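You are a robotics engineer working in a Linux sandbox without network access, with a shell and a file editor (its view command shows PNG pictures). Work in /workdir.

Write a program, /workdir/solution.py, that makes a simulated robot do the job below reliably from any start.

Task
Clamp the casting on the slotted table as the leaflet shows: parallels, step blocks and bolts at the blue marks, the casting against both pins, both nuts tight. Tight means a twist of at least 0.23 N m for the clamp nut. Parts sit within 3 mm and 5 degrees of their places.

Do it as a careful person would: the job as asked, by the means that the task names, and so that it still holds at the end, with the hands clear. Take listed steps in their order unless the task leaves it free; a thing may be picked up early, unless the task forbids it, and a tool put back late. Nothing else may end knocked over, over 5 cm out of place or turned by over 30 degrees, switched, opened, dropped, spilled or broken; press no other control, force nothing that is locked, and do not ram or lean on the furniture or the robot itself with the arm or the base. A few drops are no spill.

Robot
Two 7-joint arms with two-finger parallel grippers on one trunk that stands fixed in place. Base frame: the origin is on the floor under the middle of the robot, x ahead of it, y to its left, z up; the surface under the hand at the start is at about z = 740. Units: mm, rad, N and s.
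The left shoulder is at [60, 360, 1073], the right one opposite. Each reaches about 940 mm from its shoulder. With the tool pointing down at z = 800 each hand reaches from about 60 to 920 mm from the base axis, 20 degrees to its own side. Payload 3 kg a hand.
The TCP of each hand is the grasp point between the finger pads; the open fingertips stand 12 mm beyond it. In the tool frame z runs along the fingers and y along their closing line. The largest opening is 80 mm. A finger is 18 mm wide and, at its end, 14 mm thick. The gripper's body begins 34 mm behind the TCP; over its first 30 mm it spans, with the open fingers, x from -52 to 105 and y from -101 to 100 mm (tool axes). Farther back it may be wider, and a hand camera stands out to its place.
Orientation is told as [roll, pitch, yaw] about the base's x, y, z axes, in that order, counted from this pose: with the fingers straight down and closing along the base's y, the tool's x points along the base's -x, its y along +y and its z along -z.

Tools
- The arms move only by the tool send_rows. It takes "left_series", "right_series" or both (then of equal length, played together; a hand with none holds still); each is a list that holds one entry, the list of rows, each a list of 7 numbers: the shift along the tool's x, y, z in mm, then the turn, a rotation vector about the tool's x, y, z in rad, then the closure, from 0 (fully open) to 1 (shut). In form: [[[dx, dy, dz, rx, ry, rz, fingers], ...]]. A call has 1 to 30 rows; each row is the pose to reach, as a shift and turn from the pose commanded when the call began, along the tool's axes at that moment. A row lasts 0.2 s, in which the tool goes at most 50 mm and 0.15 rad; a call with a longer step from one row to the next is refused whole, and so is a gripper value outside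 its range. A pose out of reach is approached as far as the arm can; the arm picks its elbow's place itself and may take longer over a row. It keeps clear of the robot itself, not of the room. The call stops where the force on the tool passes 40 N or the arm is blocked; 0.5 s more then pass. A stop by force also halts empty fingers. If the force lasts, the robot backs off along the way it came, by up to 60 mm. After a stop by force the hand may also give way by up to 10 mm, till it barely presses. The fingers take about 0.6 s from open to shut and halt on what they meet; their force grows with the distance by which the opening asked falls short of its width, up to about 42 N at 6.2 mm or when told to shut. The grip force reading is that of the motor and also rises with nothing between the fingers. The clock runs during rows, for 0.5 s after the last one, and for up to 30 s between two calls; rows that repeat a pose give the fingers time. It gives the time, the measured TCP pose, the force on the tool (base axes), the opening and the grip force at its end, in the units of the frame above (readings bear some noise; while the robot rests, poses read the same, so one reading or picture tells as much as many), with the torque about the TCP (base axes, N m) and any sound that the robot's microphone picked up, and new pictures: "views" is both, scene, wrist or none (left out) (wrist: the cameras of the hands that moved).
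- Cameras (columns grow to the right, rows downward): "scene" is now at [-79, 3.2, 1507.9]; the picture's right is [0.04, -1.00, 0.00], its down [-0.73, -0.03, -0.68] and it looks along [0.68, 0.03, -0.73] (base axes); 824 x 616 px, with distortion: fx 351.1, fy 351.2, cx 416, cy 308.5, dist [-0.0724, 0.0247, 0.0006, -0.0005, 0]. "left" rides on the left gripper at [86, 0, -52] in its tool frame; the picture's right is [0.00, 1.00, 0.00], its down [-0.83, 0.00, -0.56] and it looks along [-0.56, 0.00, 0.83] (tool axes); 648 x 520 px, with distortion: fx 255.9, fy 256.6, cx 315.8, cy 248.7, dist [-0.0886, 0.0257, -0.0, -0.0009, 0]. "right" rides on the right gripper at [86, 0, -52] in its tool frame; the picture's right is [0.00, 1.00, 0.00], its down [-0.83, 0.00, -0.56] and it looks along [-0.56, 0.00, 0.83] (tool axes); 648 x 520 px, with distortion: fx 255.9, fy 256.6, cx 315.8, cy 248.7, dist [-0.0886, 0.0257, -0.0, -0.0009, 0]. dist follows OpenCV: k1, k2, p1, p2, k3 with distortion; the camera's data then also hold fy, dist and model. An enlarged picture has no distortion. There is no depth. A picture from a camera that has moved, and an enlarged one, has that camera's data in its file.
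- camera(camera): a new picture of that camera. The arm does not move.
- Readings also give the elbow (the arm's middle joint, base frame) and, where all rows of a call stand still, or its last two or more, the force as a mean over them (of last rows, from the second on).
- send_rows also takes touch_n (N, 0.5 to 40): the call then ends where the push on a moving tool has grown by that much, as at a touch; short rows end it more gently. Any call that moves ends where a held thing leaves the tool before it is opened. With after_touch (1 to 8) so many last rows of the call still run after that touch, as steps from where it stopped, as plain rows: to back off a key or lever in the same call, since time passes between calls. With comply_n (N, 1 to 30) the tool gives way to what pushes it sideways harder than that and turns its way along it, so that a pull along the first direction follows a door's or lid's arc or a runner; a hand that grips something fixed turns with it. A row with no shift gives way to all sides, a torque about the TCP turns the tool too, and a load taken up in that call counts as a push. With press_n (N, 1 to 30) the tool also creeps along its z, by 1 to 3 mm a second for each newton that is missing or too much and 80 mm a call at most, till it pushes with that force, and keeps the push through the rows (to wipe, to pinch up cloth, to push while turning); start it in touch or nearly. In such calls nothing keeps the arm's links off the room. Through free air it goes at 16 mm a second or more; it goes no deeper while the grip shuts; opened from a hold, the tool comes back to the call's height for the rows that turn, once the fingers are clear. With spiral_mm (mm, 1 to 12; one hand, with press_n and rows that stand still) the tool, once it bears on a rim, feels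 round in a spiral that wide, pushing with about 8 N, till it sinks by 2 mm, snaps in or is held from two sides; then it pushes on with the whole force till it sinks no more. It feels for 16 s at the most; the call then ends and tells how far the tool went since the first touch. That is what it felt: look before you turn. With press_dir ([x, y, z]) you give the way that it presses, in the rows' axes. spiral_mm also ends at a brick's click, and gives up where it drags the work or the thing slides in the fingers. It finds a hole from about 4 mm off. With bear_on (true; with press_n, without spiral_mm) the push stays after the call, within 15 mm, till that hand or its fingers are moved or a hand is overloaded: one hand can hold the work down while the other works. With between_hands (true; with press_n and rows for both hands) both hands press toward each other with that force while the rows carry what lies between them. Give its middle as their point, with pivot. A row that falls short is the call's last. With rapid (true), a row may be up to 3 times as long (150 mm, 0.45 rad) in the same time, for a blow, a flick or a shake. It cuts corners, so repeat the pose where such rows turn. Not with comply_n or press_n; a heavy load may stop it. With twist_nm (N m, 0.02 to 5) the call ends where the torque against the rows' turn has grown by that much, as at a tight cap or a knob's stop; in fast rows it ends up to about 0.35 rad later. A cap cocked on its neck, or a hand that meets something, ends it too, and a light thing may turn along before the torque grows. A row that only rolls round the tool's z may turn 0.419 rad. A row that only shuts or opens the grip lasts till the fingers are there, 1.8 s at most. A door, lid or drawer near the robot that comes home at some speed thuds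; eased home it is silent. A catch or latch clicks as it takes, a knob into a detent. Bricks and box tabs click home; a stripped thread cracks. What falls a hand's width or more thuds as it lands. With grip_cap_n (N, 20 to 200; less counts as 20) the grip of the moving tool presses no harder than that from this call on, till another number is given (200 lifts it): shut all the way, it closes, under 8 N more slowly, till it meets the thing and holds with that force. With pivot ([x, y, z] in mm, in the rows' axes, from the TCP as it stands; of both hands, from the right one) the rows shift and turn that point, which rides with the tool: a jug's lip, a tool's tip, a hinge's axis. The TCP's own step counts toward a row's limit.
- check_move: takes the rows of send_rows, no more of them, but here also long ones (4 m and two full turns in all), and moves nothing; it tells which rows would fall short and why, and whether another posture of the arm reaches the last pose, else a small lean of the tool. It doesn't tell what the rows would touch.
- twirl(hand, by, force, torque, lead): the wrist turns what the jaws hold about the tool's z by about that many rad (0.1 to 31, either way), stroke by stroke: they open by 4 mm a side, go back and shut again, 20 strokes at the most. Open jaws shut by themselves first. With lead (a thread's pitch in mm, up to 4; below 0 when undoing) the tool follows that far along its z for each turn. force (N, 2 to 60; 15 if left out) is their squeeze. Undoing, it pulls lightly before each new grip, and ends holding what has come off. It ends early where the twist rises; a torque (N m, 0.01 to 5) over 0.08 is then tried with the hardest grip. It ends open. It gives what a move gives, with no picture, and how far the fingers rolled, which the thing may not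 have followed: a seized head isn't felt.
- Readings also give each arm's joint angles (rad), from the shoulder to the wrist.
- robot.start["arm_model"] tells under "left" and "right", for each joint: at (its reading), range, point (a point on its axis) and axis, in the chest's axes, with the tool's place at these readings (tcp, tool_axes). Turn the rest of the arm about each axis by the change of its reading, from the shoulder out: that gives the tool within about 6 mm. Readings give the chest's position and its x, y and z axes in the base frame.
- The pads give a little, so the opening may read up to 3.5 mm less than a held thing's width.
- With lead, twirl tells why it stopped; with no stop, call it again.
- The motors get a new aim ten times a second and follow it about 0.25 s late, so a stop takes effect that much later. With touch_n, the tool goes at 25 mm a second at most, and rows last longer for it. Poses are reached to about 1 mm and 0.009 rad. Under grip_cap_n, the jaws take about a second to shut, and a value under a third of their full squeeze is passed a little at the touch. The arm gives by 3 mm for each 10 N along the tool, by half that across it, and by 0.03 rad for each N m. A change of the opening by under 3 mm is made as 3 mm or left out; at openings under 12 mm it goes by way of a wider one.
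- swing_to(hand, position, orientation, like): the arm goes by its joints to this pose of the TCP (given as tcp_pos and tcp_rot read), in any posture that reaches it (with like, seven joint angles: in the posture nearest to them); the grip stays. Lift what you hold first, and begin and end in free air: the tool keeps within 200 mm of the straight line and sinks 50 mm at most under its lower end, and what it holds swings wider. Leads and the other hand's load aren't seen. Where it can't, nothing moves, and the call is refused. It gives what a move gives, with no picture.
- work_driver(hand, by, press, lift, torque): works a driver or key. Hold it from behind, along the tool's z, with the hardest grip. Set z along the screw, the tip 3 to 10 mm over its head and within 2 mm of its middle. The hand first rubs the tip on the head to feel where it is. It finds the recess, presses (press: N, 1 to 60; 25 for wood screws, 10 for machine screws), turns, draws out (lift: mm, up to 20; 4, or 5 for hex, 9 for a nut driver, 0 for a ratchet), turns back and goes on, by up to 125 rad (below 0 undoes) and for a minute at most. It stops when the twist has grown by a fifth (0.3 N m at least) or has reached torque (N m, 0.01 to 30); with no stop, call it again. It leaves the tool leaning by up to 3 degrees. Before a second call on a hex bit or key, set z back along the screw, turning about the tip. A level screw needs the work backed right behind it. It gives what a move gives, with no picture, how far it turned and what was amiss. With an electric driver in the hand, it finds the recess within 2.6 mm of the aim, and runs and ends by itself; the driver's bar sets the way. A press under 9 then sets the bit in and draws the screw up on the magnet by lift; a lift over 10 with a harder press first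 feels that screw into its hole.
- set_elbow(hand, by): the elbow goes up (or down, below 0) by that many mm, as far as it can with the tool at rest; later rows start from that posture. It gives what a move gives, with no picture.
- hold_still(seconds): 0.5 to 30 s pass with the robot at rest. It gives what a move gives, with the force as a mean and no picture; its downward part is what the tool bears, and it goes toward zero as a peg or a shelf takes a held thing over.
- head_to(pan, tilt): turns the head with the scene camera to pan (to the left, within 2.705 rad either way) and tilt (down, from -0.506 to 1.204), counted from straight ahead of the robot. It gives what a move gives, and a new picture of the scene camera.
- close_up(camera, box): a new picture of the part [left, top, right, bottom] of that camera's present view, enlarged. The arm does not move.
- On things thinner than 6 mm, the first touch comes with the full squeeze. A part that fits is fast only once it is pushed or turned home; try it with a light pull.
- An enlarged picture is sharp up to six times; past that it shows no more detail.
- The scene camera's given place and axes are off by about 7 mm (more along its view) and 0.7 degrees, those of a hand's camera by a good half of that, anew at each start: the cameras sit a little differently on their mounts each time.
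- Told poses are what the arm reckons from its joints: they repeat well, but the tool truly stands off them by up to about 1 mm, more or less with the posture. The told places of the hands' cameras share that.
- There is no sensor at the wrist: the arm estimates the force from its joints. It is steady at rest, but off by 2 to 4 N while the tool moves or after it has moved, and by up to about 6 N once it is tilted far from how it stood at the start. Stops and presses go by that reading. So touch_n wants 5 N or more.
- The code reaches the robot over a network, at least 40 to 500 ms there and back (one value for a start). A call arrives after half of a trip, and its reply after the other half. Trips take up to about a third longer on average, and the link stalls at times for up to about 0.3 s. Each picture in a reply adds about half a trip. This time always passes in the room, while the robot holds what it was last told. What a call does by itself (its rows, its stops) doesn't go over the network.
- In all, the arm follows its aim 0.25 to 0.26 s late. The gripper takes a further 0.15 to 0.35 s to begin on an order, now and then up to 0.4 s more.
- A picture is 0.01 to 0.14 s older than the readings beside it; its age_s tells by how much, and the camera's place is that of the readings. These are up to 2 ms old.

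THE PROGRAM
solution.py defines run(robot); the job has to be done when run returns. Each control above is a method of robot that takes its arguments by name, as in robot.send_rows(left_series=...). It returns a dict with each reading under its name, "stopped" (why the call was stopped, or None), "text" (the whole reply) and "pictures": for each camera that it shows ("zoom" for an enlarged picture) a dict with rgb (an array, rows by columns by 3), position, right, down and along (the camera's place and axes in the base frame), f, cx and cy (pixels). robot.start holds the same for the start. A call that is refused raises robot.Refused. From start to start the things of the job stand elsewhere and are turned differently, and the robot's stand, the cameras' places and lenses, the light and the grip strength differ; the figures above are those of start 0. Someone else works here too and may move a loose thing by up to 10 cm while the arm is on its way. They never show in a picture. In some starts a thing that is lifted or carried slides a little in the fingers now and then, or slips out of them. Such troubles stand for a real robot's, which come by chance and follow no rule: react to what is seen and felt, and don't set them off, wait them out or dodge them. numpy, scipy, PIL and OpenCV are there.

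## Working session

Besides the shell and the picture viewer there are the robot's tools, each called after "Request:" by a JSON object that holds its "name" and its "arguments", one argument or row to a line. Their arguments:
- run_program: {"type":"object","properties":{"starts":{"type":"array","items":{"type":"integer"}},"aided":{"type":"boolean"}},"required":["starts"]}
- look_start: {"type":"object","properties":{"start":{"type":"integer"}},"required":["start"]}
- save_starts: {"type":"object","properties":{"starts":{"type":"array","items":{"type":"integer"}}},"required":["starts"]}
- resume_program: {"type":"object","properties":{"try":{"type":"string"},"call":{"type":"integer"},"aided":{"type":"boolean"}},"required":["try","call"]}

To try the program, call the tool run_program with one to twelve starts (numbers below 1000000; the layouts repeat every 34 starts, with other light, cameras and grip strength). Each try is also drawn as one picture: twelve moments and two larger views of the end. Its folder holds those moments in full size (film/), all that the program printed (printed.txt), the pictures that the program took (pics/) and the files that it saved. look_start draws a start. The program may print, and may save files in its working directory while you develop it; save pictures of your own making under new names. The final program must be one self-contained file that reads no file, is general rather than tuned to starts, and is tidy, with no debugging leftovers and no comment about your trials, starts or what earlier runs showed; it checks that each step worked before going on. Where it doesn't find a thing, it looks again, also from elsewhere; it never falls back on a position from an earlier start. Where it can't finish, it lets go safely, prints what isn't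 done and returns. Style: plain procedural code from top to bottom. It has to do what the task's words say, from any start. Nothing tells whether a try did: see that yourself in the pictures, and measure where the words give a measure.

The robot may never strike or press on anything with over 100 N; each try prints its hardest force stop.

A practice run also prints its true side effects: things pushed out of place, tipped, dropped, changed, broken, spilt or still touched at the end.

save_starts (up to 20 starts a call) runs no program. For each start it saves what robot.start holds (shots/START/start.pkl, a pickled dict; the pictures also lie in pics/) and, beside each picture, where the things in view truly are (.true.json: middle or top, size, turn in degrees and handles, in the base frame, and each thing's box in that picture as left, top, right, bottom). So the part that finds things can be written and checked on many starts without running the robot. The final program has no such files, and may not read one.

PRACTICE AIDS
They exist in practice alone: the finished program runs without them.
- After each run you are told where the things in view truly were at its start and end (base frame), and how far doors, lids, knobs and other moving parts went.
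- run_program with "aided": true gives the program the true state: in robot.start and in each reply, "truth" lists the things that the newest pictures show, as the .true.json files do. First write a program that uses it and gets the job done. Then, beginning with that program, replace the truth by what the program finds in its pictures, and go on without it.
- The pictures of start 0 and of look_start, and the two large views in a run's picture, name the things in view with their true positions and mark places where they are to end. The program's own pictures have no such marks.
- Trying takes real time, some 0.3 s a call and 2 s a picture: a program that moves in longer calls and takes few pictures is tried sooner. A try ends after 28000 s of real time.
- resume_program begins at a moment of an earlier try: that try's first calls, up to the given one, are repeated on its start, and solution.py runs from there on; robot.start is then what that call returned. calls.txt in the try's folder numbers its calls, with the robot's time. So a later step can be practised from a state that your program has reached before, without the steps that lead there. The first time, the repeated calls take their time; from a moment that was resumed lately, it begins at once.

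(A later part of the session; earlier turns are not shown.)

```bash
cd /workdir && cat src/10_shapes.py src/20_vision.py
```

```text
"""Clamp the casting on the slotted table, step by step as the leaflet shows.

The hand cameras are calibrated on the table's blue marks. Every part is found by
fitting its shape to the edges in the pictures, gripped where the hand has room,
measured again in the fingers, set in its place and checked there.
Units are mm, N and degrees; poses are 4 x 4 matrices.
"""
from types import SimpleNamespace as Record

import cv2
import numpy as np
from numpy.linalg import inv, norm
from scipy.optimize import least_squares
from scipy.spatial import ConvexHull
from scipy.spatial.transform import Rotation

cv2.setNumThreads(1)

BENCH_Z = 740.0
HANDS = {"left": 1, "right": -1}
UP = np.array([0.0, 0.0, 1.0])
PITCH = 1.5         # of the bolts' thread
BOLT_PLAY = 1.7     # how far a nut may draw its bolt up before it is tight, with some to spare
TWIST = 0.26        # N m; a nut has to stand 0.23

job = Record()      # what is known of the robot and the bench; run() fills it


class Trouble(Exception):
    """A step did not work out."""


# ---------------------------------------------------------------- poses

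def pose_of(position=(0, 0, 0), axes=np.eye(3)):
    pose = np.eye(4)
    pose[:3, :3], pose[:3, 3] = axes, position
    return pose


def shift(x=0.0, y=0.0, z=0.0):
    return pose_of((x, y, z))


def turn(axis, degrees):
    """A turn about 'x', 'y', 'z' or a unit vector."""
    if isinstance(axis, str):
        axis = np.eye(3)["xyz".index(axis)]
    return pose_of(axes=cv2.Rodrigues(np.radians(degrees) * np.asarray(axis, float))[0])


def apply(pose, points):
    return np.asarray(points, float) @ pose[:3, :3].T + pose[:3, 3]


def turned_about(pose, point, rotation):
    return shift(*point) @ rotation @ shift(*-np.asarray(point)) @ pose


def unit(vectors):
    return vectors / np.maximum(norm(vectors, axis=-1, keepdims=True), 1e-9)


def angle_between(a, b):
    return np.degrees(np.arctan2(norm(np.cross(a, b), axis=-1), np.sum(a * b, -1)))


def bearing(vector):
    return np.degrees(np.arctan2(vector[..., 1], vector[..., 0]))


def wrap(degrees, period=360.0):
    return (degrees + period / 2) % period - period / 2


def aligning(a, b):
    """The shortest turn that takes direction a to direction b."""
    return turn(unit(np.cross(a, b)), angle_between(a, b))


def ramp(value, low, high):
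    return np.clip((value - low) / (high - low), 0, 1)


# ---------------------------------------------------------------- shapes

def box(x0, x1, y0, y1, z0, z1):
    return np.array([[x, y, z] for x in (x0, x1) for y in (y0, y1) for z in (z0, z1)], float)


def arc(radius, z, x=0.0, y=0.0, start=0, end=360, steps=24):
    angles = np.radians(np.linspace(start, end, steps + 1))
    return np.c_[x + radius * np.cos(angles), y + radius * np.sin(angles), np.full(steps + 1, z)]


def lathe(*profile, x=0.0, y=0.0, steps=24):
    """A round body from (radius, z) pairs."""
    return np.vstack([arc(radius, z, x, y, steps=steps)[:-1] for radius, z in profile])


def slab(outline, y0, y1):
    """An outline in x and z, drawn out along y."""
    return np.array([[x, y, z] for x, z in outline for y in (y0, y1)], float)


def rectangle(x0, x1, y0, y1, z):
    return np.array([[x0, y0, z], [x1, y0, z], [x1, y1, z], [x0, y1, z], [x0, y0, z]], float)


def make_shape(pieces, lines=(), spacing=2.0):
    """A solid of convex pieces, with points along its edges.

    lines are (polyline, face normal) pairs: rims of holes and painted marks.
    Soft edges lie on round faces and show only where they form the outline.
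    """
    hulls = [ConvexHull(piece) for piece in pieces]
    planes = [np.unique(hull.equations.round(5), axis=0) for hull in hulls]
    edges = []
    for index, hull in enumerate(hulls):
        normals = hull.equations[:, :3]
        for face, neighbours in enumerate(hull.neighbors):
            for corner, other in enumerate(neighbours):
                if other > face and normals[face] @ normals[other] < 0.9999:
                    a, b = hull.points[np.delete(hull.simplices[face], corner)]
                    edges.append((a, b, normals[face], normals[other], index))
    for line, normal in lines:
        edges += [(a, b, normal, normal, -1) for a, b in zip(line, line[1:])]
    rows = []
    for a, b, first, second, index in edges:
        count = max(1, int(norm(b - a) / spacing))
        rows += [np.r_[a + (b - a) * (k + 0.5) / count, unit(b - a), first, second, norm(b - a) / count, index]
                 for k in range(count)]
    rows = np.array(rows)
    for index, faces in enumerate(planes):
        seam = (rows[:, :3] @ faces[:, :3].T + faces[:, 3]).max(1) < 0.02
        rows = rows[~seam | (rows[:, 13] == index) | (rows[:, 13] < 0)]
    corners = np.vstack(pieces)
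    centre = (corners.min(0) + corners.max(0)) / 2
    balance = np.average([piece.mean(0) for piece in pieces], 0, [hull.volume for hull in hulls])
    return Record(pieces=pieces, planes=planes, corners=corners, centre=centre, balance=balance,
                  radius=norm(corners - centre, axis=1).max(), points=rows[:, :3], tangents=rows[:, 3:6],
                  first=rows[:, 6:9], second=rows[:, 9:12], lengths=rows[:, 12],
                  soft=(np.sum(rows[:, 6:9] * rows[:, 9:12], 1) > 0.94) & (rows[:, 13] >= 0))


# The slotted table: origin in the middle of its top, x along the slots toward the pin holes.
BLUE_MARKS = [(x0, x1, *sorted((side * y0, side * y1))) for side in (1, -1)
              for x0, x1, y0, y1 in ((-36, 12, 87, 111), (9, 19, 7, 38), (-19, -9, 7, 38))]
TABLE = make_shape(
    [box(-70, 70, -115, 115, -32, -19)]
    + [box(-70, 70, y0, y1, -11.5, 0) for y0, y1 in ((-115, -66), (-54, -6), (6, 54), (66, 115))]
    + [box(-70, 70, y0, y1, -19, -11.5) for y0, y1 in ((-115, -69.7), (-50.3, -9.7), (9.7, 50.3), (69.7, 115))],
    [(rectangle(*mark, 0.2), UP) for mark in BLUE_MARKS]
    + [(arc(5.4, 0, 33, y, steps=16), UP) for y in (30, -30)], spacing=3.0)

# The parts stand upright on their origins.
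SHAPES = {
    "parallel": make_shape([box(-37.85, 37.85, -4.95, 4.95, 0.15, 17.85)]),
    "pin": make_shape([lathe((7, 12.3), (7.2, 45.3), (6.5, 46)), lathe((4.3, 0), (5, 0.8), (5, 12.3))]),
    "casting": make_shape([box(-41.7, 41.7, -25.75, 25.75, 0.4, 23.5), lathe((16.8, 23.5), (16.8, 32.8))],
                          [(arc(8.9, 32.8), UP)]),
    "bolt": make_shape([np.array([[a * u, b * v, z] for a in (1, -1) for b in (1, -1)
                                  for u, v in ((8.8, 6.8), (6.8, 8.8)) for z in (0.1, 5.9)]),
                        lathe((4.9, 5.9), (4.9, 86), (4, 87))]),
    "block": make_shape([box(0, 23.9, -11.9, 11.9, 0.1, 41.9), box(-12, 0, -11.9, 11.9, 0.1, 27.9),
                         box(-23.9, -12, -11.9, 11.9, 0.1, 13.9)]),
    "strap": make_shape([slab([(38.9, 0.1), (38.9, 12.9), (-25.5, 12.9), (-38.9, 5.8), (-38.9, 0.1)], -12.9, 12.9)],
                        [(np.vstack([arc(5.8, z, 1.4, 0, -90, 90, 8), arc(3, z, -17, 2.8, 90, 180, 3),
                                     arc(3, z, -17, -2.8, 180, 270, 3), [[1.4, -5.8, z]]]), normal)
                         for z, normal in ((12.9, UP), (0.1, -UP))]),
    "washer": make_shape([lathe((11.9, 0), (12.5, 0.6), (12.5, 4.4), (11.9, 5), steps=32)],
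                         [(arc(5.9, 5), UP), (arc(5.9, 0), -UP)]),
    "nut": make_shape([lathe((13.5, 3), (14.2, 3.7), (14.2, 14.5), (14, 15.4), (13.4, 16), steps=32),
                       lathe((11.9, 0.1), (11.9, 3), steps=32)], [(arc(5.5, 16), UP), (arc(5.5, 0.1), -UP)]),
}
ROUND = ("pin", "bolt", "washer", "nut")
WAISTS = {"casting": 12, "strap": 6.5, "nut": 9.5}      # turned over about this height, these look much the same
FOOTPRINTS = {"casting": 2700, "strap": 1000, "block": 900, "parallel": 700, "nut": 450, "bolt": 250,
              "washer": 300, "pin": 140}        # the least area of bench that each covers

# A tray has its origin in the middle of its top; on it are holders for bolt, pin, washer and strap.
TRAY_BOARD = make_shape([box(-140, 140, -110, 110, -12, 0)], spacing=4.0)
TRAYS = {side: make_shape(TRAY_BOARD.pieces
                          + [lathe((radius, 0), (radius, height), x=x, y=y * sign, steps=12)
                             for x, y, radius, height in ((-100, 25, 17.5, 8), (-100, 80, 11.5, 10), (-15, -55, 9, 8))]
                          + [box(-5, 15, 45 * sign + y - 4, 45 * sign + y + 4, 0, 8) for y in (-28, 28)], spacing=50)
         for side, sign in HANDS.items()}

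# The leaflet leans back from its origin, the middle of its lower edge.
LEAFLET = make_shape([slab([(-3, 0), (-3, 5), (139, 266), (200, 0)], -218, 218)], spacing=50)

# The hand, in the tool's frame. A finger's origin is on its pad.
FINGER = make_shape([box(-9, 9, 0, 13.7, -6.5, 12),
                     np.vstack([box(-9, 9, 0, 13.7, -7, -6.5), box(-10, 10, 11, 25.5, -24.5, -24)]),
                     box(-10, 10, 11, 25.5, -34, -24)], spacing=50)
PALM = make_shape([box(-21, 21, -101, 101, -104, -34), box(-52, -21, -17, 17, -82, -45),
                   slab([(92, -48), (108, -69), (88, -90), (21, -100), (21, -80), (71, -60)], -16, 16),
                   lathe((48, -104), (68, -170), (68, -280), steps=10)], spacing=50)
POINTING_DOWN = turn("y", 180)


# ---------------------------------------------------------------- pictures

def make_view(picture, hand):
    """A picture without distortion, with its camera and its colour channels."""
    rgb, f, cx, cy = picture["rgb"], picture["f"], picture["cx"], picture["cy"]
    if "dist" in picture:
        lens = np.array([[f, 0, cx], [0, picture["fy"], cy], [0, 0, 1]])
        rgb = cv2.undistort(rgb, lens, np.array(picture["dist"], float), None,
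                            np.array([[f, 0, cx], [0, f, cy], [0, 0, 1]]))
    axes = Rotation.from_matrix(np.c_[picture["right"], picture["down"], picture["along"]]).as_matrix()
    told = pose_of(picture["position"], axes)
    red, green, blue = cv2.split(np.log(cv2.GaussianBlur(rgb.astype(np.float32), (0, 0), 1.0) + 4))
    warmth, blueness = red - green, blue - green
    level = np.exp(green / 2) / 10
    return Record(hand=hand, told=told, camera=told @ job.mount_error.get(hand, np.eye(4)), tool=None,
                  load=[], f=f, middle=np.array([cx, cy]), size=np.array(rgb.shape[1::-1]),
                  warmth=warmth, blueness=blueness, light=green,
                  contrast=cv2.merge([2 * level, 1.5 * level * warmth, 1.2 * level * blueness]))


def project(view, points):
    seen = (points - view.camera[:3, 3]) @ view.camera[:3, :3]
    return seen[..., :2] / np.maximum(seen[..., 2:], 1.0) * view.f + view.middle


def sight_lines(view, pixels):
    flat = (pixels - view.middle) / view.f
    return np.concatenate([flat, np.ones_like(flat[..., :1])], -1) @ view.camera[:3, :3].T


def onto_level(view, pixels, z):
    rays, eye = sight_lines(view, pixels), view.camera[:3, 3]
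    return eye + rays * (z - eye[2]) / np.minimum(rays[..., 2:], -1e-3)


def pixels_per_mm(view, point):
    return view.f / max((point - view.camera[:3, 3]) @ view.camera[:3, 2], 20.0)


def in_picture(view, pixels, border=2):
    return np.all((pixels > border) & (pixels < view.size - 1 - border), -1)


def sample(image, pixels, outside=0.0):
    return cv2.remap(image, pixels.astype(np.float32), None, cv2.INTER_LINEAR, borderValue=outside)


def silhouette(view, things):
    """The pixels covered by (shape, pose) pairs."""
    mask = np.zeros(view.size[::-1], np.uint8)
    for shape, pose in things:
        for piece in shape.pieces:
            pixels = np.clip(project(view, apply(pose, piece)), -8000, 8000)
            cv2.fillConvexPoly(mask, cv2.convexHull(np.int32(pixels * 8)), 1, cv2.LINE_8, 3)
    return mask


def grown(mask, pixels):
    """A mask grown, or shrunk, by so many pixels."""
    side = 2 * int(round(abs(pixels))) + 1
    kernel = cv2.getStructuringElement(cv2.MORPH_ELLIPSE, (side, side))
    return (cv2.dilate if pixels > 0 else cv2.erode)(mask, kernel)


# ---------------------------------------------------------------- fitting shapes to edges

def hidden_by(shape, points, eye, margin=-0.1):
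    """Which points the shape hides from the eye (all in the shape's frame)."""
    hidden = np.zeros(len(points), bool)
    near = norm(np.cross(shape.centre - eye, unit(eye - points)), axis=1) < shape.radius + 2
    if near.any():
        for faces in shape.planes:
            height = points[near] @ faces[:, :3].T + faces[:, 3] - margin
            slope = (eye - points[near]) @ faces[:, :3].T + 1e-9
            cut = -height / slope
            hidden[near] |= np.where(slope < 0, cut, 0).max(1) < np.where(slope > 0, cut, 1).min(1)
    return hidden


def visible_edges(shape, pose, view, others=()):
    """The edge points that a view shows: their numbers, pixels, directions and outline sides."""
    eye = apply(inv(pose), view.camera[:3, 3])
    first = np.sum((eye - shape.points) * shape.first, 1) > 0
    second = np.sum((eye - shape.points) * shape.second, 1) > 0
    seen = np.flatnonzero((first != second) | (first & ~shape.soft))
    seen = seen[~hidden_by(shape, shape.points[seen], eye)]
    seen = seen[in_picture(view, project(view, apply(pose, shape.points[seen])), 4)]
    for other, other_pose, margin in others:
        frame = inv(other_pose) @ pose
        seen = seen[~hidden_by(other, apply(frame, shape.points[seen]), apply(frame, eye), margin)]
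    points = shape.points[seen]
    pixels = project(view, apply(pose, points))
    along = unit(project(view, apply(pose, points + 0.1 * shape.tangents[seen])) - pixels)
    across = along[:, ::-1] * [1, -1]
    outward = project(view, apply(pose, points + 0.1 * (shape.first + shape.second)[seen])) - pixels
    across *= np.where(np.sum(across * outward, 1) < 0, -1, 1)[:, None]
    return seen, pixels, along, across, (first != second)[seen]


def measure_edges(shape, pose, view, reach, others=()):
    """Look for the picture's edges within reach of the shape's.

    Each one found gives a plane through the camera in which the shape's point must lie.
    """
    seen, pixels, along, across, outline = visible_edges(shape, pose, view, others)
    if len(seen) < 5:
        return None
    scale = pixels_per_mm(view, apply(pose, shape.centre))
    span = max(reach * scale, 2.0)
    offsets = np.arange(-np.ceil(span) - 2, np.ceil(span) + 2.1, 0.5)
    line = pixels[:, None] + across[:, None] * offsets[:, None]
    profile = sum(sample(view.contrast, np.clip(line + k * max(1.0, 0.4 * scale) * along[:, None], 0, view.size - 1))
                  for k in (-2, -1, 0, 1, 2)) / 5
    slope, offsets = norm(profile[:, 6:] - profile[:, :-6], axis=2), offsets[3:-3]
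    before, here, after = slope[:, :-2], slope[:, 1:-1], slope[:, 2:]
    appeal = np.sqrt(np.minimum(here, 0.5)) * np.exp(-0.7 * (offsets[1:-1] / span) ** 2)
    appeal *= (here >= before) & (here > after)
    best = np.arange(len(seen)), appeal.argmax(1)
    bend = np.minimum(before[best] - 2 * here[best] + after[best], -1e-6)
    offset = offsets[1:-1][best[1]] + 0.25 * np.clip((before[best] - after[best]) / bend, -2, 2)
    found = pixels + across * offset[:, None]
    normals = unit(np.cross(sight_lines(view, found), sight_lines(view, found + along)))
    strength = ramp(here[best], 0.025, 0.09) * (appeal[best] > 0)
    return Record(view=view, points=shape.points[seen], normals=normals, strength=strength, outline=outline,
                  lengths=shape.lengths[seen], blur=0.12 + 0.45 / scale)


def misses(edges, pose):
    return np.sum((apply(pose, edges.points) - edges.view.camera[:3, 3]) * edges.normals, 1)


def fit_shape(shape, pose, views, reaches=(4, 2.5, 1.5, 1), leeway=(5, 5, 5, 10, 10, 10), frame=np.eye(3),
              others=lambda view: ()):
    """Move a shape onto the edges in the views; gives its pose and the share of edges that agree.

    leeway is how far it may plausibly shift (mm) and turn (degrees) along the frame's axes.
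    """
    axes = np.kron(np.eye(2), frame)
    prior = axes @ np.diag(1 / np.r_[leeway[:3], np.radians(leeway[3:])] ** 2) @ axes.T
    moved, found = np.zeros(6), []
    for reach in reaches:
        found = [measure_edges(shape, pose, view, reach, others(view)) for view in views]
        found = [edges for edges in found if edges]
        for width in (0.6, 0.4, 0.25):
            centre = apply(pose, shape.centre)
            matrix, vector = prior.copy(), -prior @ moved
            for edges in found:
                miss = misses(edges, pose)
                weight = edges.strength * np.minimum(edges.lengths, 2) / (edges.blur ** 2 * 12)
                weight = weight / (1 + (miss / max(width * reach, 1.5 * edges.blur)) ** 2) ** 2
                rows = np.c_[edges.normals, np.cross(apply(pose, edges.points) - centre, edges.normals)]
                matrix += rows.T @ (rows * weight[:, None])
                vector -= rows.T @ (weight * miss)
            step = np.linalg.solve(matrix, vector)
            pose = shift(*step[:3]) @ turned_about(pose, centre, pose_of(axes=cv2.Rodrigues(step[3:])[0]))
            moved += step
    agreed = total = 0.0
    for edges in found:
        weight = edges.lengths * np.where(edges.outline, 1.0, 0.5)
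        agreed += np.sum(weight * edges.strength * np.exp(-0.5 * (misses(edges, pose) / (2 * edges.blur)) ** 2))
        total += weight.sum()
    return pose, agreed / (total + 10)


def ridges_of(view, scale, spread):
    """The edges of a view, smeared over so many mm, with their directions as doubled angles."""
    contrast = cv2.GaussianBlur(view.contrast, (0, 0), max(0.3, 0.27 * spread * scale))
    dx, dy = (cv2.Sobel(contrast, cv2.CV_32F, *order) / 8 for order in ((1, 0), (0, 1)))
    power = np.sum(dx * dx + dy * dy, 2) + (0.025 / max(1.0, 0.46 * spread * scale)) ** 2
    return [cv2.GaussianBlur(np.sum(part, 2) / power, (0, 0), spread * scale)
            for part in (dx * dx - dy * dy, 2 * dx * dy)]


def doubled(directions):
    return np.c_[directions[:, 0] ** 2 - directions[:, 1] ** 2, 2 * directions[:, 0] * directions[:, 1]]


def likely_poses(shape, poses, shifts, view, others, count=4):
    """Try each pose with each shift in one view; gives the best few to start a fit from."""
    ridges = np.dstack(ridges_of(view, pixels_per_mm(view, apply(poses[0], shape.centre)), 0.5))
    trials = []
    for pose in poses:
        seen, _, _, across, _ = visible_edges(shape, pose, view, others)
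        if len(seen) > 5:
            found = sample(ridges, project(view, apply(pose, shape.points[seen]) + shifts[:, None]))
            scores = np.sum(found * doubled(across), 2) @ shape.lengths[seen] / (shape.lengths[seen].sum() + 10)
            for _ in range(2):
                best = scores.argmax()
                trials.append((scores[best], shift(*shifts[best]) @ pose))
                scores[norm(shifts - shifts[best], axis=1) < 2.5] = -1
    return [pose for _, pose in sorted(trials, key=lambda trial: -trial[0])[:count]]


# ---------------------------------------------------------------- the slotted table

def calibrate_cameras(views):
    """Find each hand camera's error of mounting and the table's pose from views of the table."""
    found, tables = [], []
    for view in views:
        table, score = table_from_marks(view)
        if score > 0.3:
            table, share = fit_shape(TABLE, table, [view], (5, 3, 2, 1.5, 1), (8, 8, 8, 1, 1, 2), others=in_the_way)
            if share > 0.3:
                found.append(measure_edges(TABLE, table, view, 1.0, in_the_way(view)))
                tables.append(table)
    if any(sum(edges.view.hand == hand for edges in found) < 2 for hand in HANDS):
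        return False

    def unpack(values):
        errors = {hand: pose_of(six[:3], cv2.Rodrigues(np.radians(six[3:]))[0])
                  for hand, six in zip(HANDS, values[:12].reshape(2, 6))}
        return errors, shift(*values[12:15]) @ turn("z", values[15])

    def residuals(values):
        errors, table = unpack(values)
        rows = [values[:12] / np.tile([4, 4, 4, 0.6, 0.6, 0.6], 2) * 0.5, [40 * (values[14] - BENCH_Z - 32)]]
        for edges in found:
            seen = apply(inv(edges.view.told @ errors[edges.view.hand]) @ table, edges.points)
            rows.append(np.sum(seen * (edges.normals @ edges.view.camera[:3, :3]), 1) * edges.strength)
        return np.concatenate(rows)

    guess = np.r_[np.zeros(12), tables[0][:2, 3], BENCH_Z + 32, bearing(tables[0][:3, 0])]
    guess = least_squares(residuals, guess).x
    job.mount_error, job.table = unpack(least_squares(residuals, guess, loss="soft_l1", f_scale=0.3).x)
    for view in views:
        view.camera = view.told @ job.mount_error[view.hand]
    return True
```

```bash
cd /workdir && cat src/25_find.py
```

```text
# ---------------------------------------------------------------- finding things

def match_on_level(view, evidence, z, outlines, yaws, middle, reach, against):
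    """Find a flat pattern in an image of evidence; gives its pose and how well it matches."""
    cell = 2.0
    half = int(max(norm(outline, axis=1).max() for outline in outlines) / cell) + 10
    count = int(reach / cell) + half
    x, y = np.mgrid[-count:count + 1, -count:count + 1] * cell + np.asarray(middle)[:2, None, None]
    level = sample(evidence.astype(np.float32), project(view, np.dstack([x, y, np.full_like(x, z)])))
    level = cv2.GaussianBlur(level, (0, 0), 1.0)
    best = None, 0.0
    for yaw in yaws:
        pattern = np.zeros((2 * half + 1, 2 * half + 1), np.uint8)
        for outline in outlines:
            cv2.fillConvexPoly(pattern, np.int32((apply(turn("z", yaw), outline)[:, 1::-1] / cell + half) * 8), 1, 8, 3)
        rim = grown(pattern, 8) - pattern
        weights = np.float32(pattern / pattern.sum() - against * (rim / rim.sum()))
        _, score, _, (column, row) = cv2.minMaxLoc(cv2.matchTemplate(level, weights, cv2.TM_CCORR))
        if score > best[1]:
            best = shift(x[row + half, 0], y[0, column + half], z) @ turn("z", yaw), score
    return best


def table_from_marks(view):
    tint = view.blueness - view.warmth
    return match_on_level(view, ramp(tint - np.median(tint), 0.45, 0.65), BENCH_Z + 32,
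                          [rectangle(*mark, 0) for mark in BLUE_MARKS], np.arange(-60, 60.1, 1.5), (650, 0), 300, 0.7)


def learn_mat_colour(views):
    """The green mat's colour as each camera sees it, from the views of the table."""
    for hand in HANDS:
        colours = np.vstack([np.c_[view.warmth[around], view.blueness[around]] for view in views if view.hand == hand
                             for around in [grown(silhouette(view, [(TABLE, job.table)]), 8) == 0]])
        greenest = np.percentile(colours[:, 0], 20)
        job.mat_colour[hand] = np.median(colours[abs(colours[:, 0] - greenest) < 0.07], 0)


def off_mat(view):
    return ramp(view.warmth - job.mat_colour[view.hand][0], 0.07, 0.15)


def find_tray(side, views):
    """The wooden tray on one side of the table, unless it is seen to be where it was."""
    view, leeway = views[0], (8, 8, 0.3, 0.05, 0.05, 3)
    if side in job.trays and fit_shape(TRAY_BOARD, job.trays[side], views, (2, 1.5), leeway)[1] > 0.25:
        return
    wood = ramp(view.warmth - job.mat_colour[view.hand][0], 0.2, 0.33)
    tray, score = match_on_level(view, wood, BENCH_Z + 12, [rectangle(-140, 140, -110, 110, 0)],
                                 np.arange(-45, 45.1, 2), job.table[:3, 3] + [0, 290 * HANDS[side], 0], 130, 0.7)
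    if score > 0.4:
        tray, share = fit_shape(TRAY_BOARD, tray, views, (8, 5, 3, 2, 1.5), leeway)
        if share > 0.3:
            job.trays[side] = tray


def find_leaflet(view):
    """The leaflet that stands behind the table, from the line on which its paper meets the mat."""
    paper = off_mat(view) * ramp(view.blueness - job.mat_colour[view.hand][1], -0.22, -0.12)
    leaflet, score = match_on_level(view, paper, BENCH_Z, [rectangle(0, 30, -218, 218, 0)], np.arange(-45, 45.1, 2),
                                    job.table[:3, 3] + [230, 0, 0], 130, 0.7)
    if score > 0.4:
        job.leaflet = leaflet


def furniture():
    """What stands on the bench besides the parts, as (shape, pose) pairs."""
    things = [(TABLE, job.table), (LEAFLET, job.leaflet)] + [(TRAYS[side], pose) for side, pose in job.trays.items()]
    return [(shape, pose) for shape, pose in things if pose is not None]


def known_edges(view):
    """The pixels on the edges of the table and of the parts that are in their places."""
    mask = np.zeros(view.size[::-1], np.uint8)
    things = table_and_parts(*loose_parts())
    for shape, pose in things:
        columns, rows = np.int32(visible_edges(shape, pose, view, in_the_way(view, things))[1].T)
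        mask[rows, columns] = 1
    return mask


def mark_foreground(view):
    """Add to a view where it shows something other than mat and tray, and the features used in searching."""
    if hasattr(view, "foreground"):
        return
    scale = pixels_per_mm(view, onto_level(view, view.size / 2, BENCH_Z + 15))
    trays = silhouette(view, [(TRAYS[side], pose) for side, pose in job.trays.items()])
    table = silhouette(view, [(TABLE, job.table)])
    blind = grown(silhouette(view, hand_in_view(view)), 6 + 0.03 * view.f)
    wood = (trays > table) & (blind == 0) & (view.warmth > job.mat_colour[view.hand][0] + 0.27)
    if wood.sum() > 8000:
        job.wood_colour[view.hand] = np.median(view.warmth[wood]), np.median(view.blueness[wood])
    warmth, blueness = job.wood_colour.get(view.hand, job.mat_colour[view.hand] + [0.38, -0.22])
    greyness = view.blueness - blueness - 1.5 * (view.warmth - warmth)
    small = cv2.resize(view.light, None, fx=0.25 / scale, fy=0.25 / scale, interpolation=cv2.INTER_AREA)
    around = cv2.blur(cv2.morphologyEx(small, cv2.MORPH_CLOSE, np.ones((17, 17))), (5, 5))
    view.shade = view.light - cv2.resize(around, tuple(view.size))
    view.brass = ramp(-greyness, 0.2, 0.35)
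    dark = ramp(-view.shade, 0.75, 1.05)
    on_wood, on_mat = np.maximum.reduce([ramp(greyness, 0.17, 0.3), view.brass, dark]), np.maximum(off_mat(view), dark)
    either = grown(trays, 1 + scale) > grown(trays, -1 - scale)
    foreground = np.where(either, np.minimum(on_mat, on_wood), np.where(trays, on_wood, on_mat))
    tops = silhouette(view, [(TRAY_BOARD, pose @ np.diag([1, 1, 0, 1])) for pose in job.trays.values()])
    view.known = (grown(table, 1 + scale) == 0) & (blind == 0)
    view.known &= (grown(np.uint8(trays > tops), 1) == 0) | (view.brass > 0.5)
    if job.leaflet is not None:
        view.known &= silhouette(view, [(LEAFLET, job.leaflet)]) == 0
    pixels = np.dstack(np.meshgrid(*map(np.arange, view.size)))
    view.known &= (job.bench[cells_of(onto_level(view, pixels, BENCH_Z))] | trays) > 0
    view.foreground = np.float32(foreground * view.known)

    spread = 1.6 * scale
    known = cv2.GaussianBlur(np.float32(view.known), (0, 0), spread)
    smooth = cv2.GaussianBlur(view.foreground, (0, 0), spread) / np.maximum(known, 0.05)
    falls = [-cv2.Sobel(smooth, cv2.CV_32F, *order) * known * spread * 2.5 / 8 for order in ((1, 0), (0, 1))]
    fresh = 1 - grown(known_edges(view), 2 * scale)
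    view.features = np.float32(np.dstack(falls + [ridge * fresh for ridge in ridges_of(view, scale, 1.3)])).reshape(-1, 4)


def note_bench(views):
    """Widen the map of the bench by the mat that these views show."""
    for view in views:
        mat = (off_mat(view) < 0.3) & (abs(view.blueness - job.mat_colour[view.hand][1]) < 0.1)
        _, labels, stats, _ = cv2.connectedComponentsWithStats(cv2.erode(np.uint8(mat), np.ones((5, 5))))
        rows, columns = np.nonzero((labels > 0) & (stats[labels, cv2.CC_STAT_AREA] > 5000))
        seen = onto_level(view, np.c_[columns, rows][::7], BENCH_Z)[:, :2]
        job.bench[cells_of(seen[norm(seen - job.table[:2, 3], axis=1) < 800])] = 1
    cv2.fillConvexPoly(job.bench, cv2.convexHull(cv2.findNonZero(job.bench)), 1)


def resting_ways(kind):
    """The attitudes in which a part may lie, coarsely spaced."""
    faces, period = {
        "parallel": ([("x", 0), ("x", 90)], 180),
        "casting": ([("x", 0), ("x", 90), ("x", 180), ("y", 90)], 180),
        "block": ([("x", 0), ("x", 90), ("x", -90), ("y", 90), ("y", -131)], 360),
        "strap": ([("x", 0), ("x", 180), ("x", 90), ("x", -90)], 360),
        "pin": ([("x", 0), ("x", 180), ("x", 90)], 360),
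        "bolt": ([("x", 0), ("x", 93)], 360),
        "washer": ([("x", 0), ("x", 30), ("x", 90)], 360),
        "nut": ([("x", tilt) for tilt in range(0, 181, 30)], 360),
    }[kind]
    ways = []
    for axis, tilt in faces:
        yaws = np.arange(0, period, 30 if kind in ("nut", "washer") else 12)
        if kind in ROUND and tilt in (0, 180):
            yaws = yaws[:7] if kind == "bolt" else yaws[:1]
        ways += [turn("z", yaw) @ turn(axis, tilt) for yaw in yaws]
    return ways


def floor_under(points):
    """The height of the bench, or of the tray on it, under each point."""
    floor = np.full(len(points), BENCH_Z)
    for tray in job.trays.values():
        floor[np.all(abs(apply(inv(tray), points)[:, :2]) < (136, 106), 1)] = tray[2, 3]
    return floor


def best_spot(shape, attitude, views, spots, levels):
    """Among spots for its middle and levels to rest on, where a part in this attitude matches the views best."""
    rise = -apply(attitude, shape.corners - shape.centre)[:, 2].min()
    places = np.array([np.c_[spots, np.full(len(spots), level + rise)] for level in levels]).reshape(-1, 3)
    middle = places.mean(0)
    pose = shift(*middle) @ attitude @ shift(*-shape.centre)
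    scores = np.where(places[:, 2] - rise < floor_under(places) - 3, -10.0, 0.0)
    for view in views:
        seen, pixels, _, across, outline = visible_edges(shape, pose, view)
        if outline.sum() < 8:
            continue
        keep = slice(None, None, 1 + len(seen) // 70)
        lengths, pixels, across, outline = shape.lengths[seen][keep], pixels[keep], across[keep], outline[keep]
        rim, ridge = lengths * outline / max(lengths @ outline, 1), 0.6 * lengths / lengths.sum()
        weights = np.c_[across * rim[:, None], doubled(across) * ridge[:, None]]
        at = np.rint((project(view, places) - project(view, middle))[:, None] + pixels).astype(int)
        at = np.clip(at[..., 1], 0, view.size[1] - 1) * view.size[0] + np.clip(at[..., 0], 0, view.size[0] - 1)
        scores += view.features.take(at, axis=0).reshape(len(places), -1) @ np.float32(weights).ravel()
    best = scores.argmax()
    return scores[best] / len(views), shift(*places[best] - middle) @ pose


def likeness(kind, pose, views, others=()):
    """How well a part's outline and colour agree with the foreground of the views, from 0 to 1."""
    shape, fills, rims, colours = SHAPES[kind], [], [], []
    for view in views:
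        scale = pixels_per_mm(view, pose[:3, 3])
        body = silhouette(view, [(shape, pose)])
        free = view.known & (grown(silhouette(view, others), scale) == 0)
        inside = (grown(body, -0.8 * scale) > 0) & free
        rim = (grown(body, 1 + 4 * scale) > grown(body, 1 + scale)) & free
        if inside.sum() > 20 and rim.sum() > 20:
            fills.append(view.foreground[inside].mean())
            rims.append(view.foreground[rim].mean())
            colours.append((view.brass[inside].mean(), np.median(view.shade[inside])))
    if not fills:
        return 0.85 if on_table(pose[:3, 3], 40) else 0.4
    brass, shade = np.mean(colours, 0)
    if kind == "nut":
        colour = ramp(brass, 0.1, 0.4)
    elif kind == "block":
        colour = ramp(-shade, 0.2, 0.5)
    elif kind in ("strap", "bolt"):
        colour = ramp(-brass, -0.5, -0.2)
    else:
        colour = ramp(-brass, -0.5, -0.2) * ramp(shade, -0.9, -0.6)
    return ramp(np.mean(fills), 0.3, 0.75) * (1 - 0.8 * np.mean(rims)) * colour


def resting_levels(kind, spots):
    """The heights on which a part may rest at these spots: mat, tray and holders, or the table and what is on it."""
    levels = []
    if not on_table(spots).all():
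        levels += [0, 12] + [20] * (kind in ("strap", "washer"))
    if on_table(spots).mean() > 0.3:
        levels += [32, 50, 74, 87] + {"pin": [20], "bolt": [13], "nut": [99]}.get(kind, [])
    return BENCH_Z + np.array(levels)


def settled(kind, pose, view):
    """A pose rid of small errors of sight: level if it nearly is, and down on what it nearly rests on."""
    shape = SHAPES[kind]
    centre = apply(pose, shape.centre)
    upmost = max(np.vstack([pose[:3, :3].T, -pose[:3, :3].T]), key=lambda axis: axis[2])
    if angle_between(upmost, UP) < 4 and (kind != "bolt" or pose[2, 2] > 0.9):
        pose = turned_about(pose, centre, aligning(upmost, UP))
    drop = min(resting_levels(kind, centre[None]) + 0.1 - apply(pose, shape.corners)[:, 2].min(), key=abs)
    sight = centre - view.camera[:3, 3]
    return shift(*sight * drop / sight[2]) @ pose if abs(drop) < 3.5 else pose


def fit_part(kind, pose, views, others):
    """Fit a part from a first guess; gives its pose and a grade. It cannot lie sunk into the bench or a tray."""
    shape = SHAPES[kind]
    pose, share = fit_shape(shape, pose, views, (3, 2.5, 2, 1.5, 1), others=lambda view: in_the_way(view, others))
    corners = apply(pose, shape.corners)
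    sunk = np.max(floor_under(corners) - corners[:, 2])
    return pose, share * likeness(kind, pose, views, others) * (1 - ramp(sunk, 2.5, 6))


def search_part(kind, views, spots, others, guesses=()):
    """The best pose of a part whose middle is over one of the spots, and its grade."""
    shape, levels, guesses = SHAPES[kind], resting_levels(kind, spots), list(guesses)
    trials = sorted((best_spot(shape, way, views, spots, levels) for way in resting_ways(kind)), key=lambda t: -t[0])
    nudges = [np.eye(4), turn("z", 6), turn("z", -6)]
    nudges += [turn("z", yaw) @ turn("x", 13) @ turn("z", -yaw) for yaw in range(0, 360, 60)]
    nearby = np.mgrid[-3:3.1:1.5, -3:3.1:1.5].reshape(2, -1).T
    for score, pose in trials[:4]:
        if score > max(0.2, 0.75 * trials[0][0]):
            middle, attitude = apply(pose, shape.centre), pose_of(axes=pose[:3, :3])
            foot = apply(pose, shape.corners)[:, 2].min()
            feet = sorted({*levels, *np.clip(foot + np.array([-8, -4, 4]), BENCH_Z, None)})
            guesses.append(max((best_spot(shape, nudge @ attitude, views, middle[:2] + nearby, feet) for nudge in nudges),
                               key=lambda t: t[0])[1])
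    if not guesses:
        return trials[0][1], 0.0
    results = [fit_part(kind, guess, views, others) for guess in guesses + [trials[0][1]]]
    pose, grade = max(results, key=lambda result: result[1])
    if grade < 0.4:
        return pose, grade
    if kind in WAISTS:
        results.append(fit_part(kind, pose @ turned_about(np.eye(4), WAISTS[kind] * UP, turn("x", 180)), views, others))
    # Of two poses that fit, the one that accounts for more edges is the likelier.
    return max(results, key=lambda result: (result[1] - 0.35) * sum(
        shape.lengths[visible_edges(shape, result[0], view)[0]].sum() for view in views))


def unexplained_patches(views, things):
    """Patches of the bench, as lists of spots, over which all views show something other than these things."""
    cell = 3.0
    x, y = np.mgrid[300:1050:cell, -750:750:cell]
    filled = np.zeros(x.shape, np.uint8)
    rests = [view.foreground * (1 - grown(silhouette(view, things), 1.5)) for view in views]
    for z in BENCH_Z + np.array([4, 10, 16, 23, 30]):
        pixels = [project(view, np.dstack([x, y, np.full_like(x, z)])) for view in views]
        filled |= np.min([sample(rest, at) for rest, at in zip(rests, pixels)], 0) > 0.55
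    count, labels = cv2.connectedComponents(cv2.morphologyEx(filled, cv2.MORPH_OPEN, np.ones((2, 2)), anchor=(0, 0)))
    patches = []
    for label in range(1, count):
        patch = np.uint8(labels == label)
        if 8 <= patch.sum() < 2500:
            inside = grown(cv2.morphologyEx(patch, cv2.MORPH_CLOSE, np.ones((5, 5))), 1) > 0
            patches.append(np.c_[x[inside], y[inside]])
    return patches


def find_parts(views, wanted, known):
    """Explain what the views show by parts of the wanted kinds; gives (kind, pose, grade) triples."""
    for view in views:
        mark_foreground(view)
    wanted, known, found, tried = list(wanted), list(known), [], set()
    for _ in range(3):
        offers = []
        for spots in unexplained_patches(views, known):
            if spots.tobytes() in tried:
                continue
            tried.add(spots.tobytes())
            spots = spots[::1 + len(spots) // 500]
            kinds = [kind for kind in FOOTPRINTS if kind in wanted and FOOTPRINTS[kind] < 9 * len(spots) + 2000 * (len(spots) > 240)]
            for kind in sorted(kinds, key=lambda kind: abs(np.log(2 * FOOTPRINTS[kind] / (9 * len(spots))))):
                offers.append((kind, *search_part(kind, views, spots, known)))
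                if offers[-1][2] > 0.8:
                    break
        for kind, pose, grade in sorted(offers, key=lambda offer: -offer[2]):
            if grade > 0.4 and kind in wanted and not any(overlap((SHAPES[kind], pose), thing) for thing in known):
                wanted.remove(kind)
                known.append((SHAPES[kind], pose))
                found.append((kind, pose, grade))
        if not offers or not wanted:
            break
    return found


def find_on_table(kind, views):
    """The table has the colour of the parts, so on it they are found by their edges alone; gives a pose or None."""
    known, tile = table_and_parts(), np.mgrid[-24:24.1:3, -24:24.1:3, 0:1].reshape(3, -1).T
    offers = [search_part(kind, views, apply(job.table, tile + [x, y, 0])[:, :2], known)
              for x in (-48, 0, 48) for y in (-96, -48, 0, 48, 96)]
    solids = [(shape, pose) for shape, pose in known if shape is not SHAPES["bolt"]]
    offers = [offer for offer in offers if not any(overlap((SHAPES[kind], offer[0]), thing) for thing in solids)]
    offers += [fit_part(kind, job.table @ step.pose, views, known) for step in steps_left() if step.kind == kind]
    return max((offer for offer in offers if offer[1] > 0.45), key=lambda offer: offer[1], default=None)


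def overlap(first, second):
    """Whether two (shape, pose) pairs claim the same space."""
    for (shape, pose), (other, other_pose) in ((first, second), (second, first)):
        points = apply(inv(other_pose) @ pose, shape.centre + 0.9 * (shape.points - shape.centre))
        inside = np.any([(points @ faces[:, :3].T + faces[:, 3]).max(1) < -1 for faces in other.planes], 0)
        if inside.mean() > 0.06:
            return True
    return False
```

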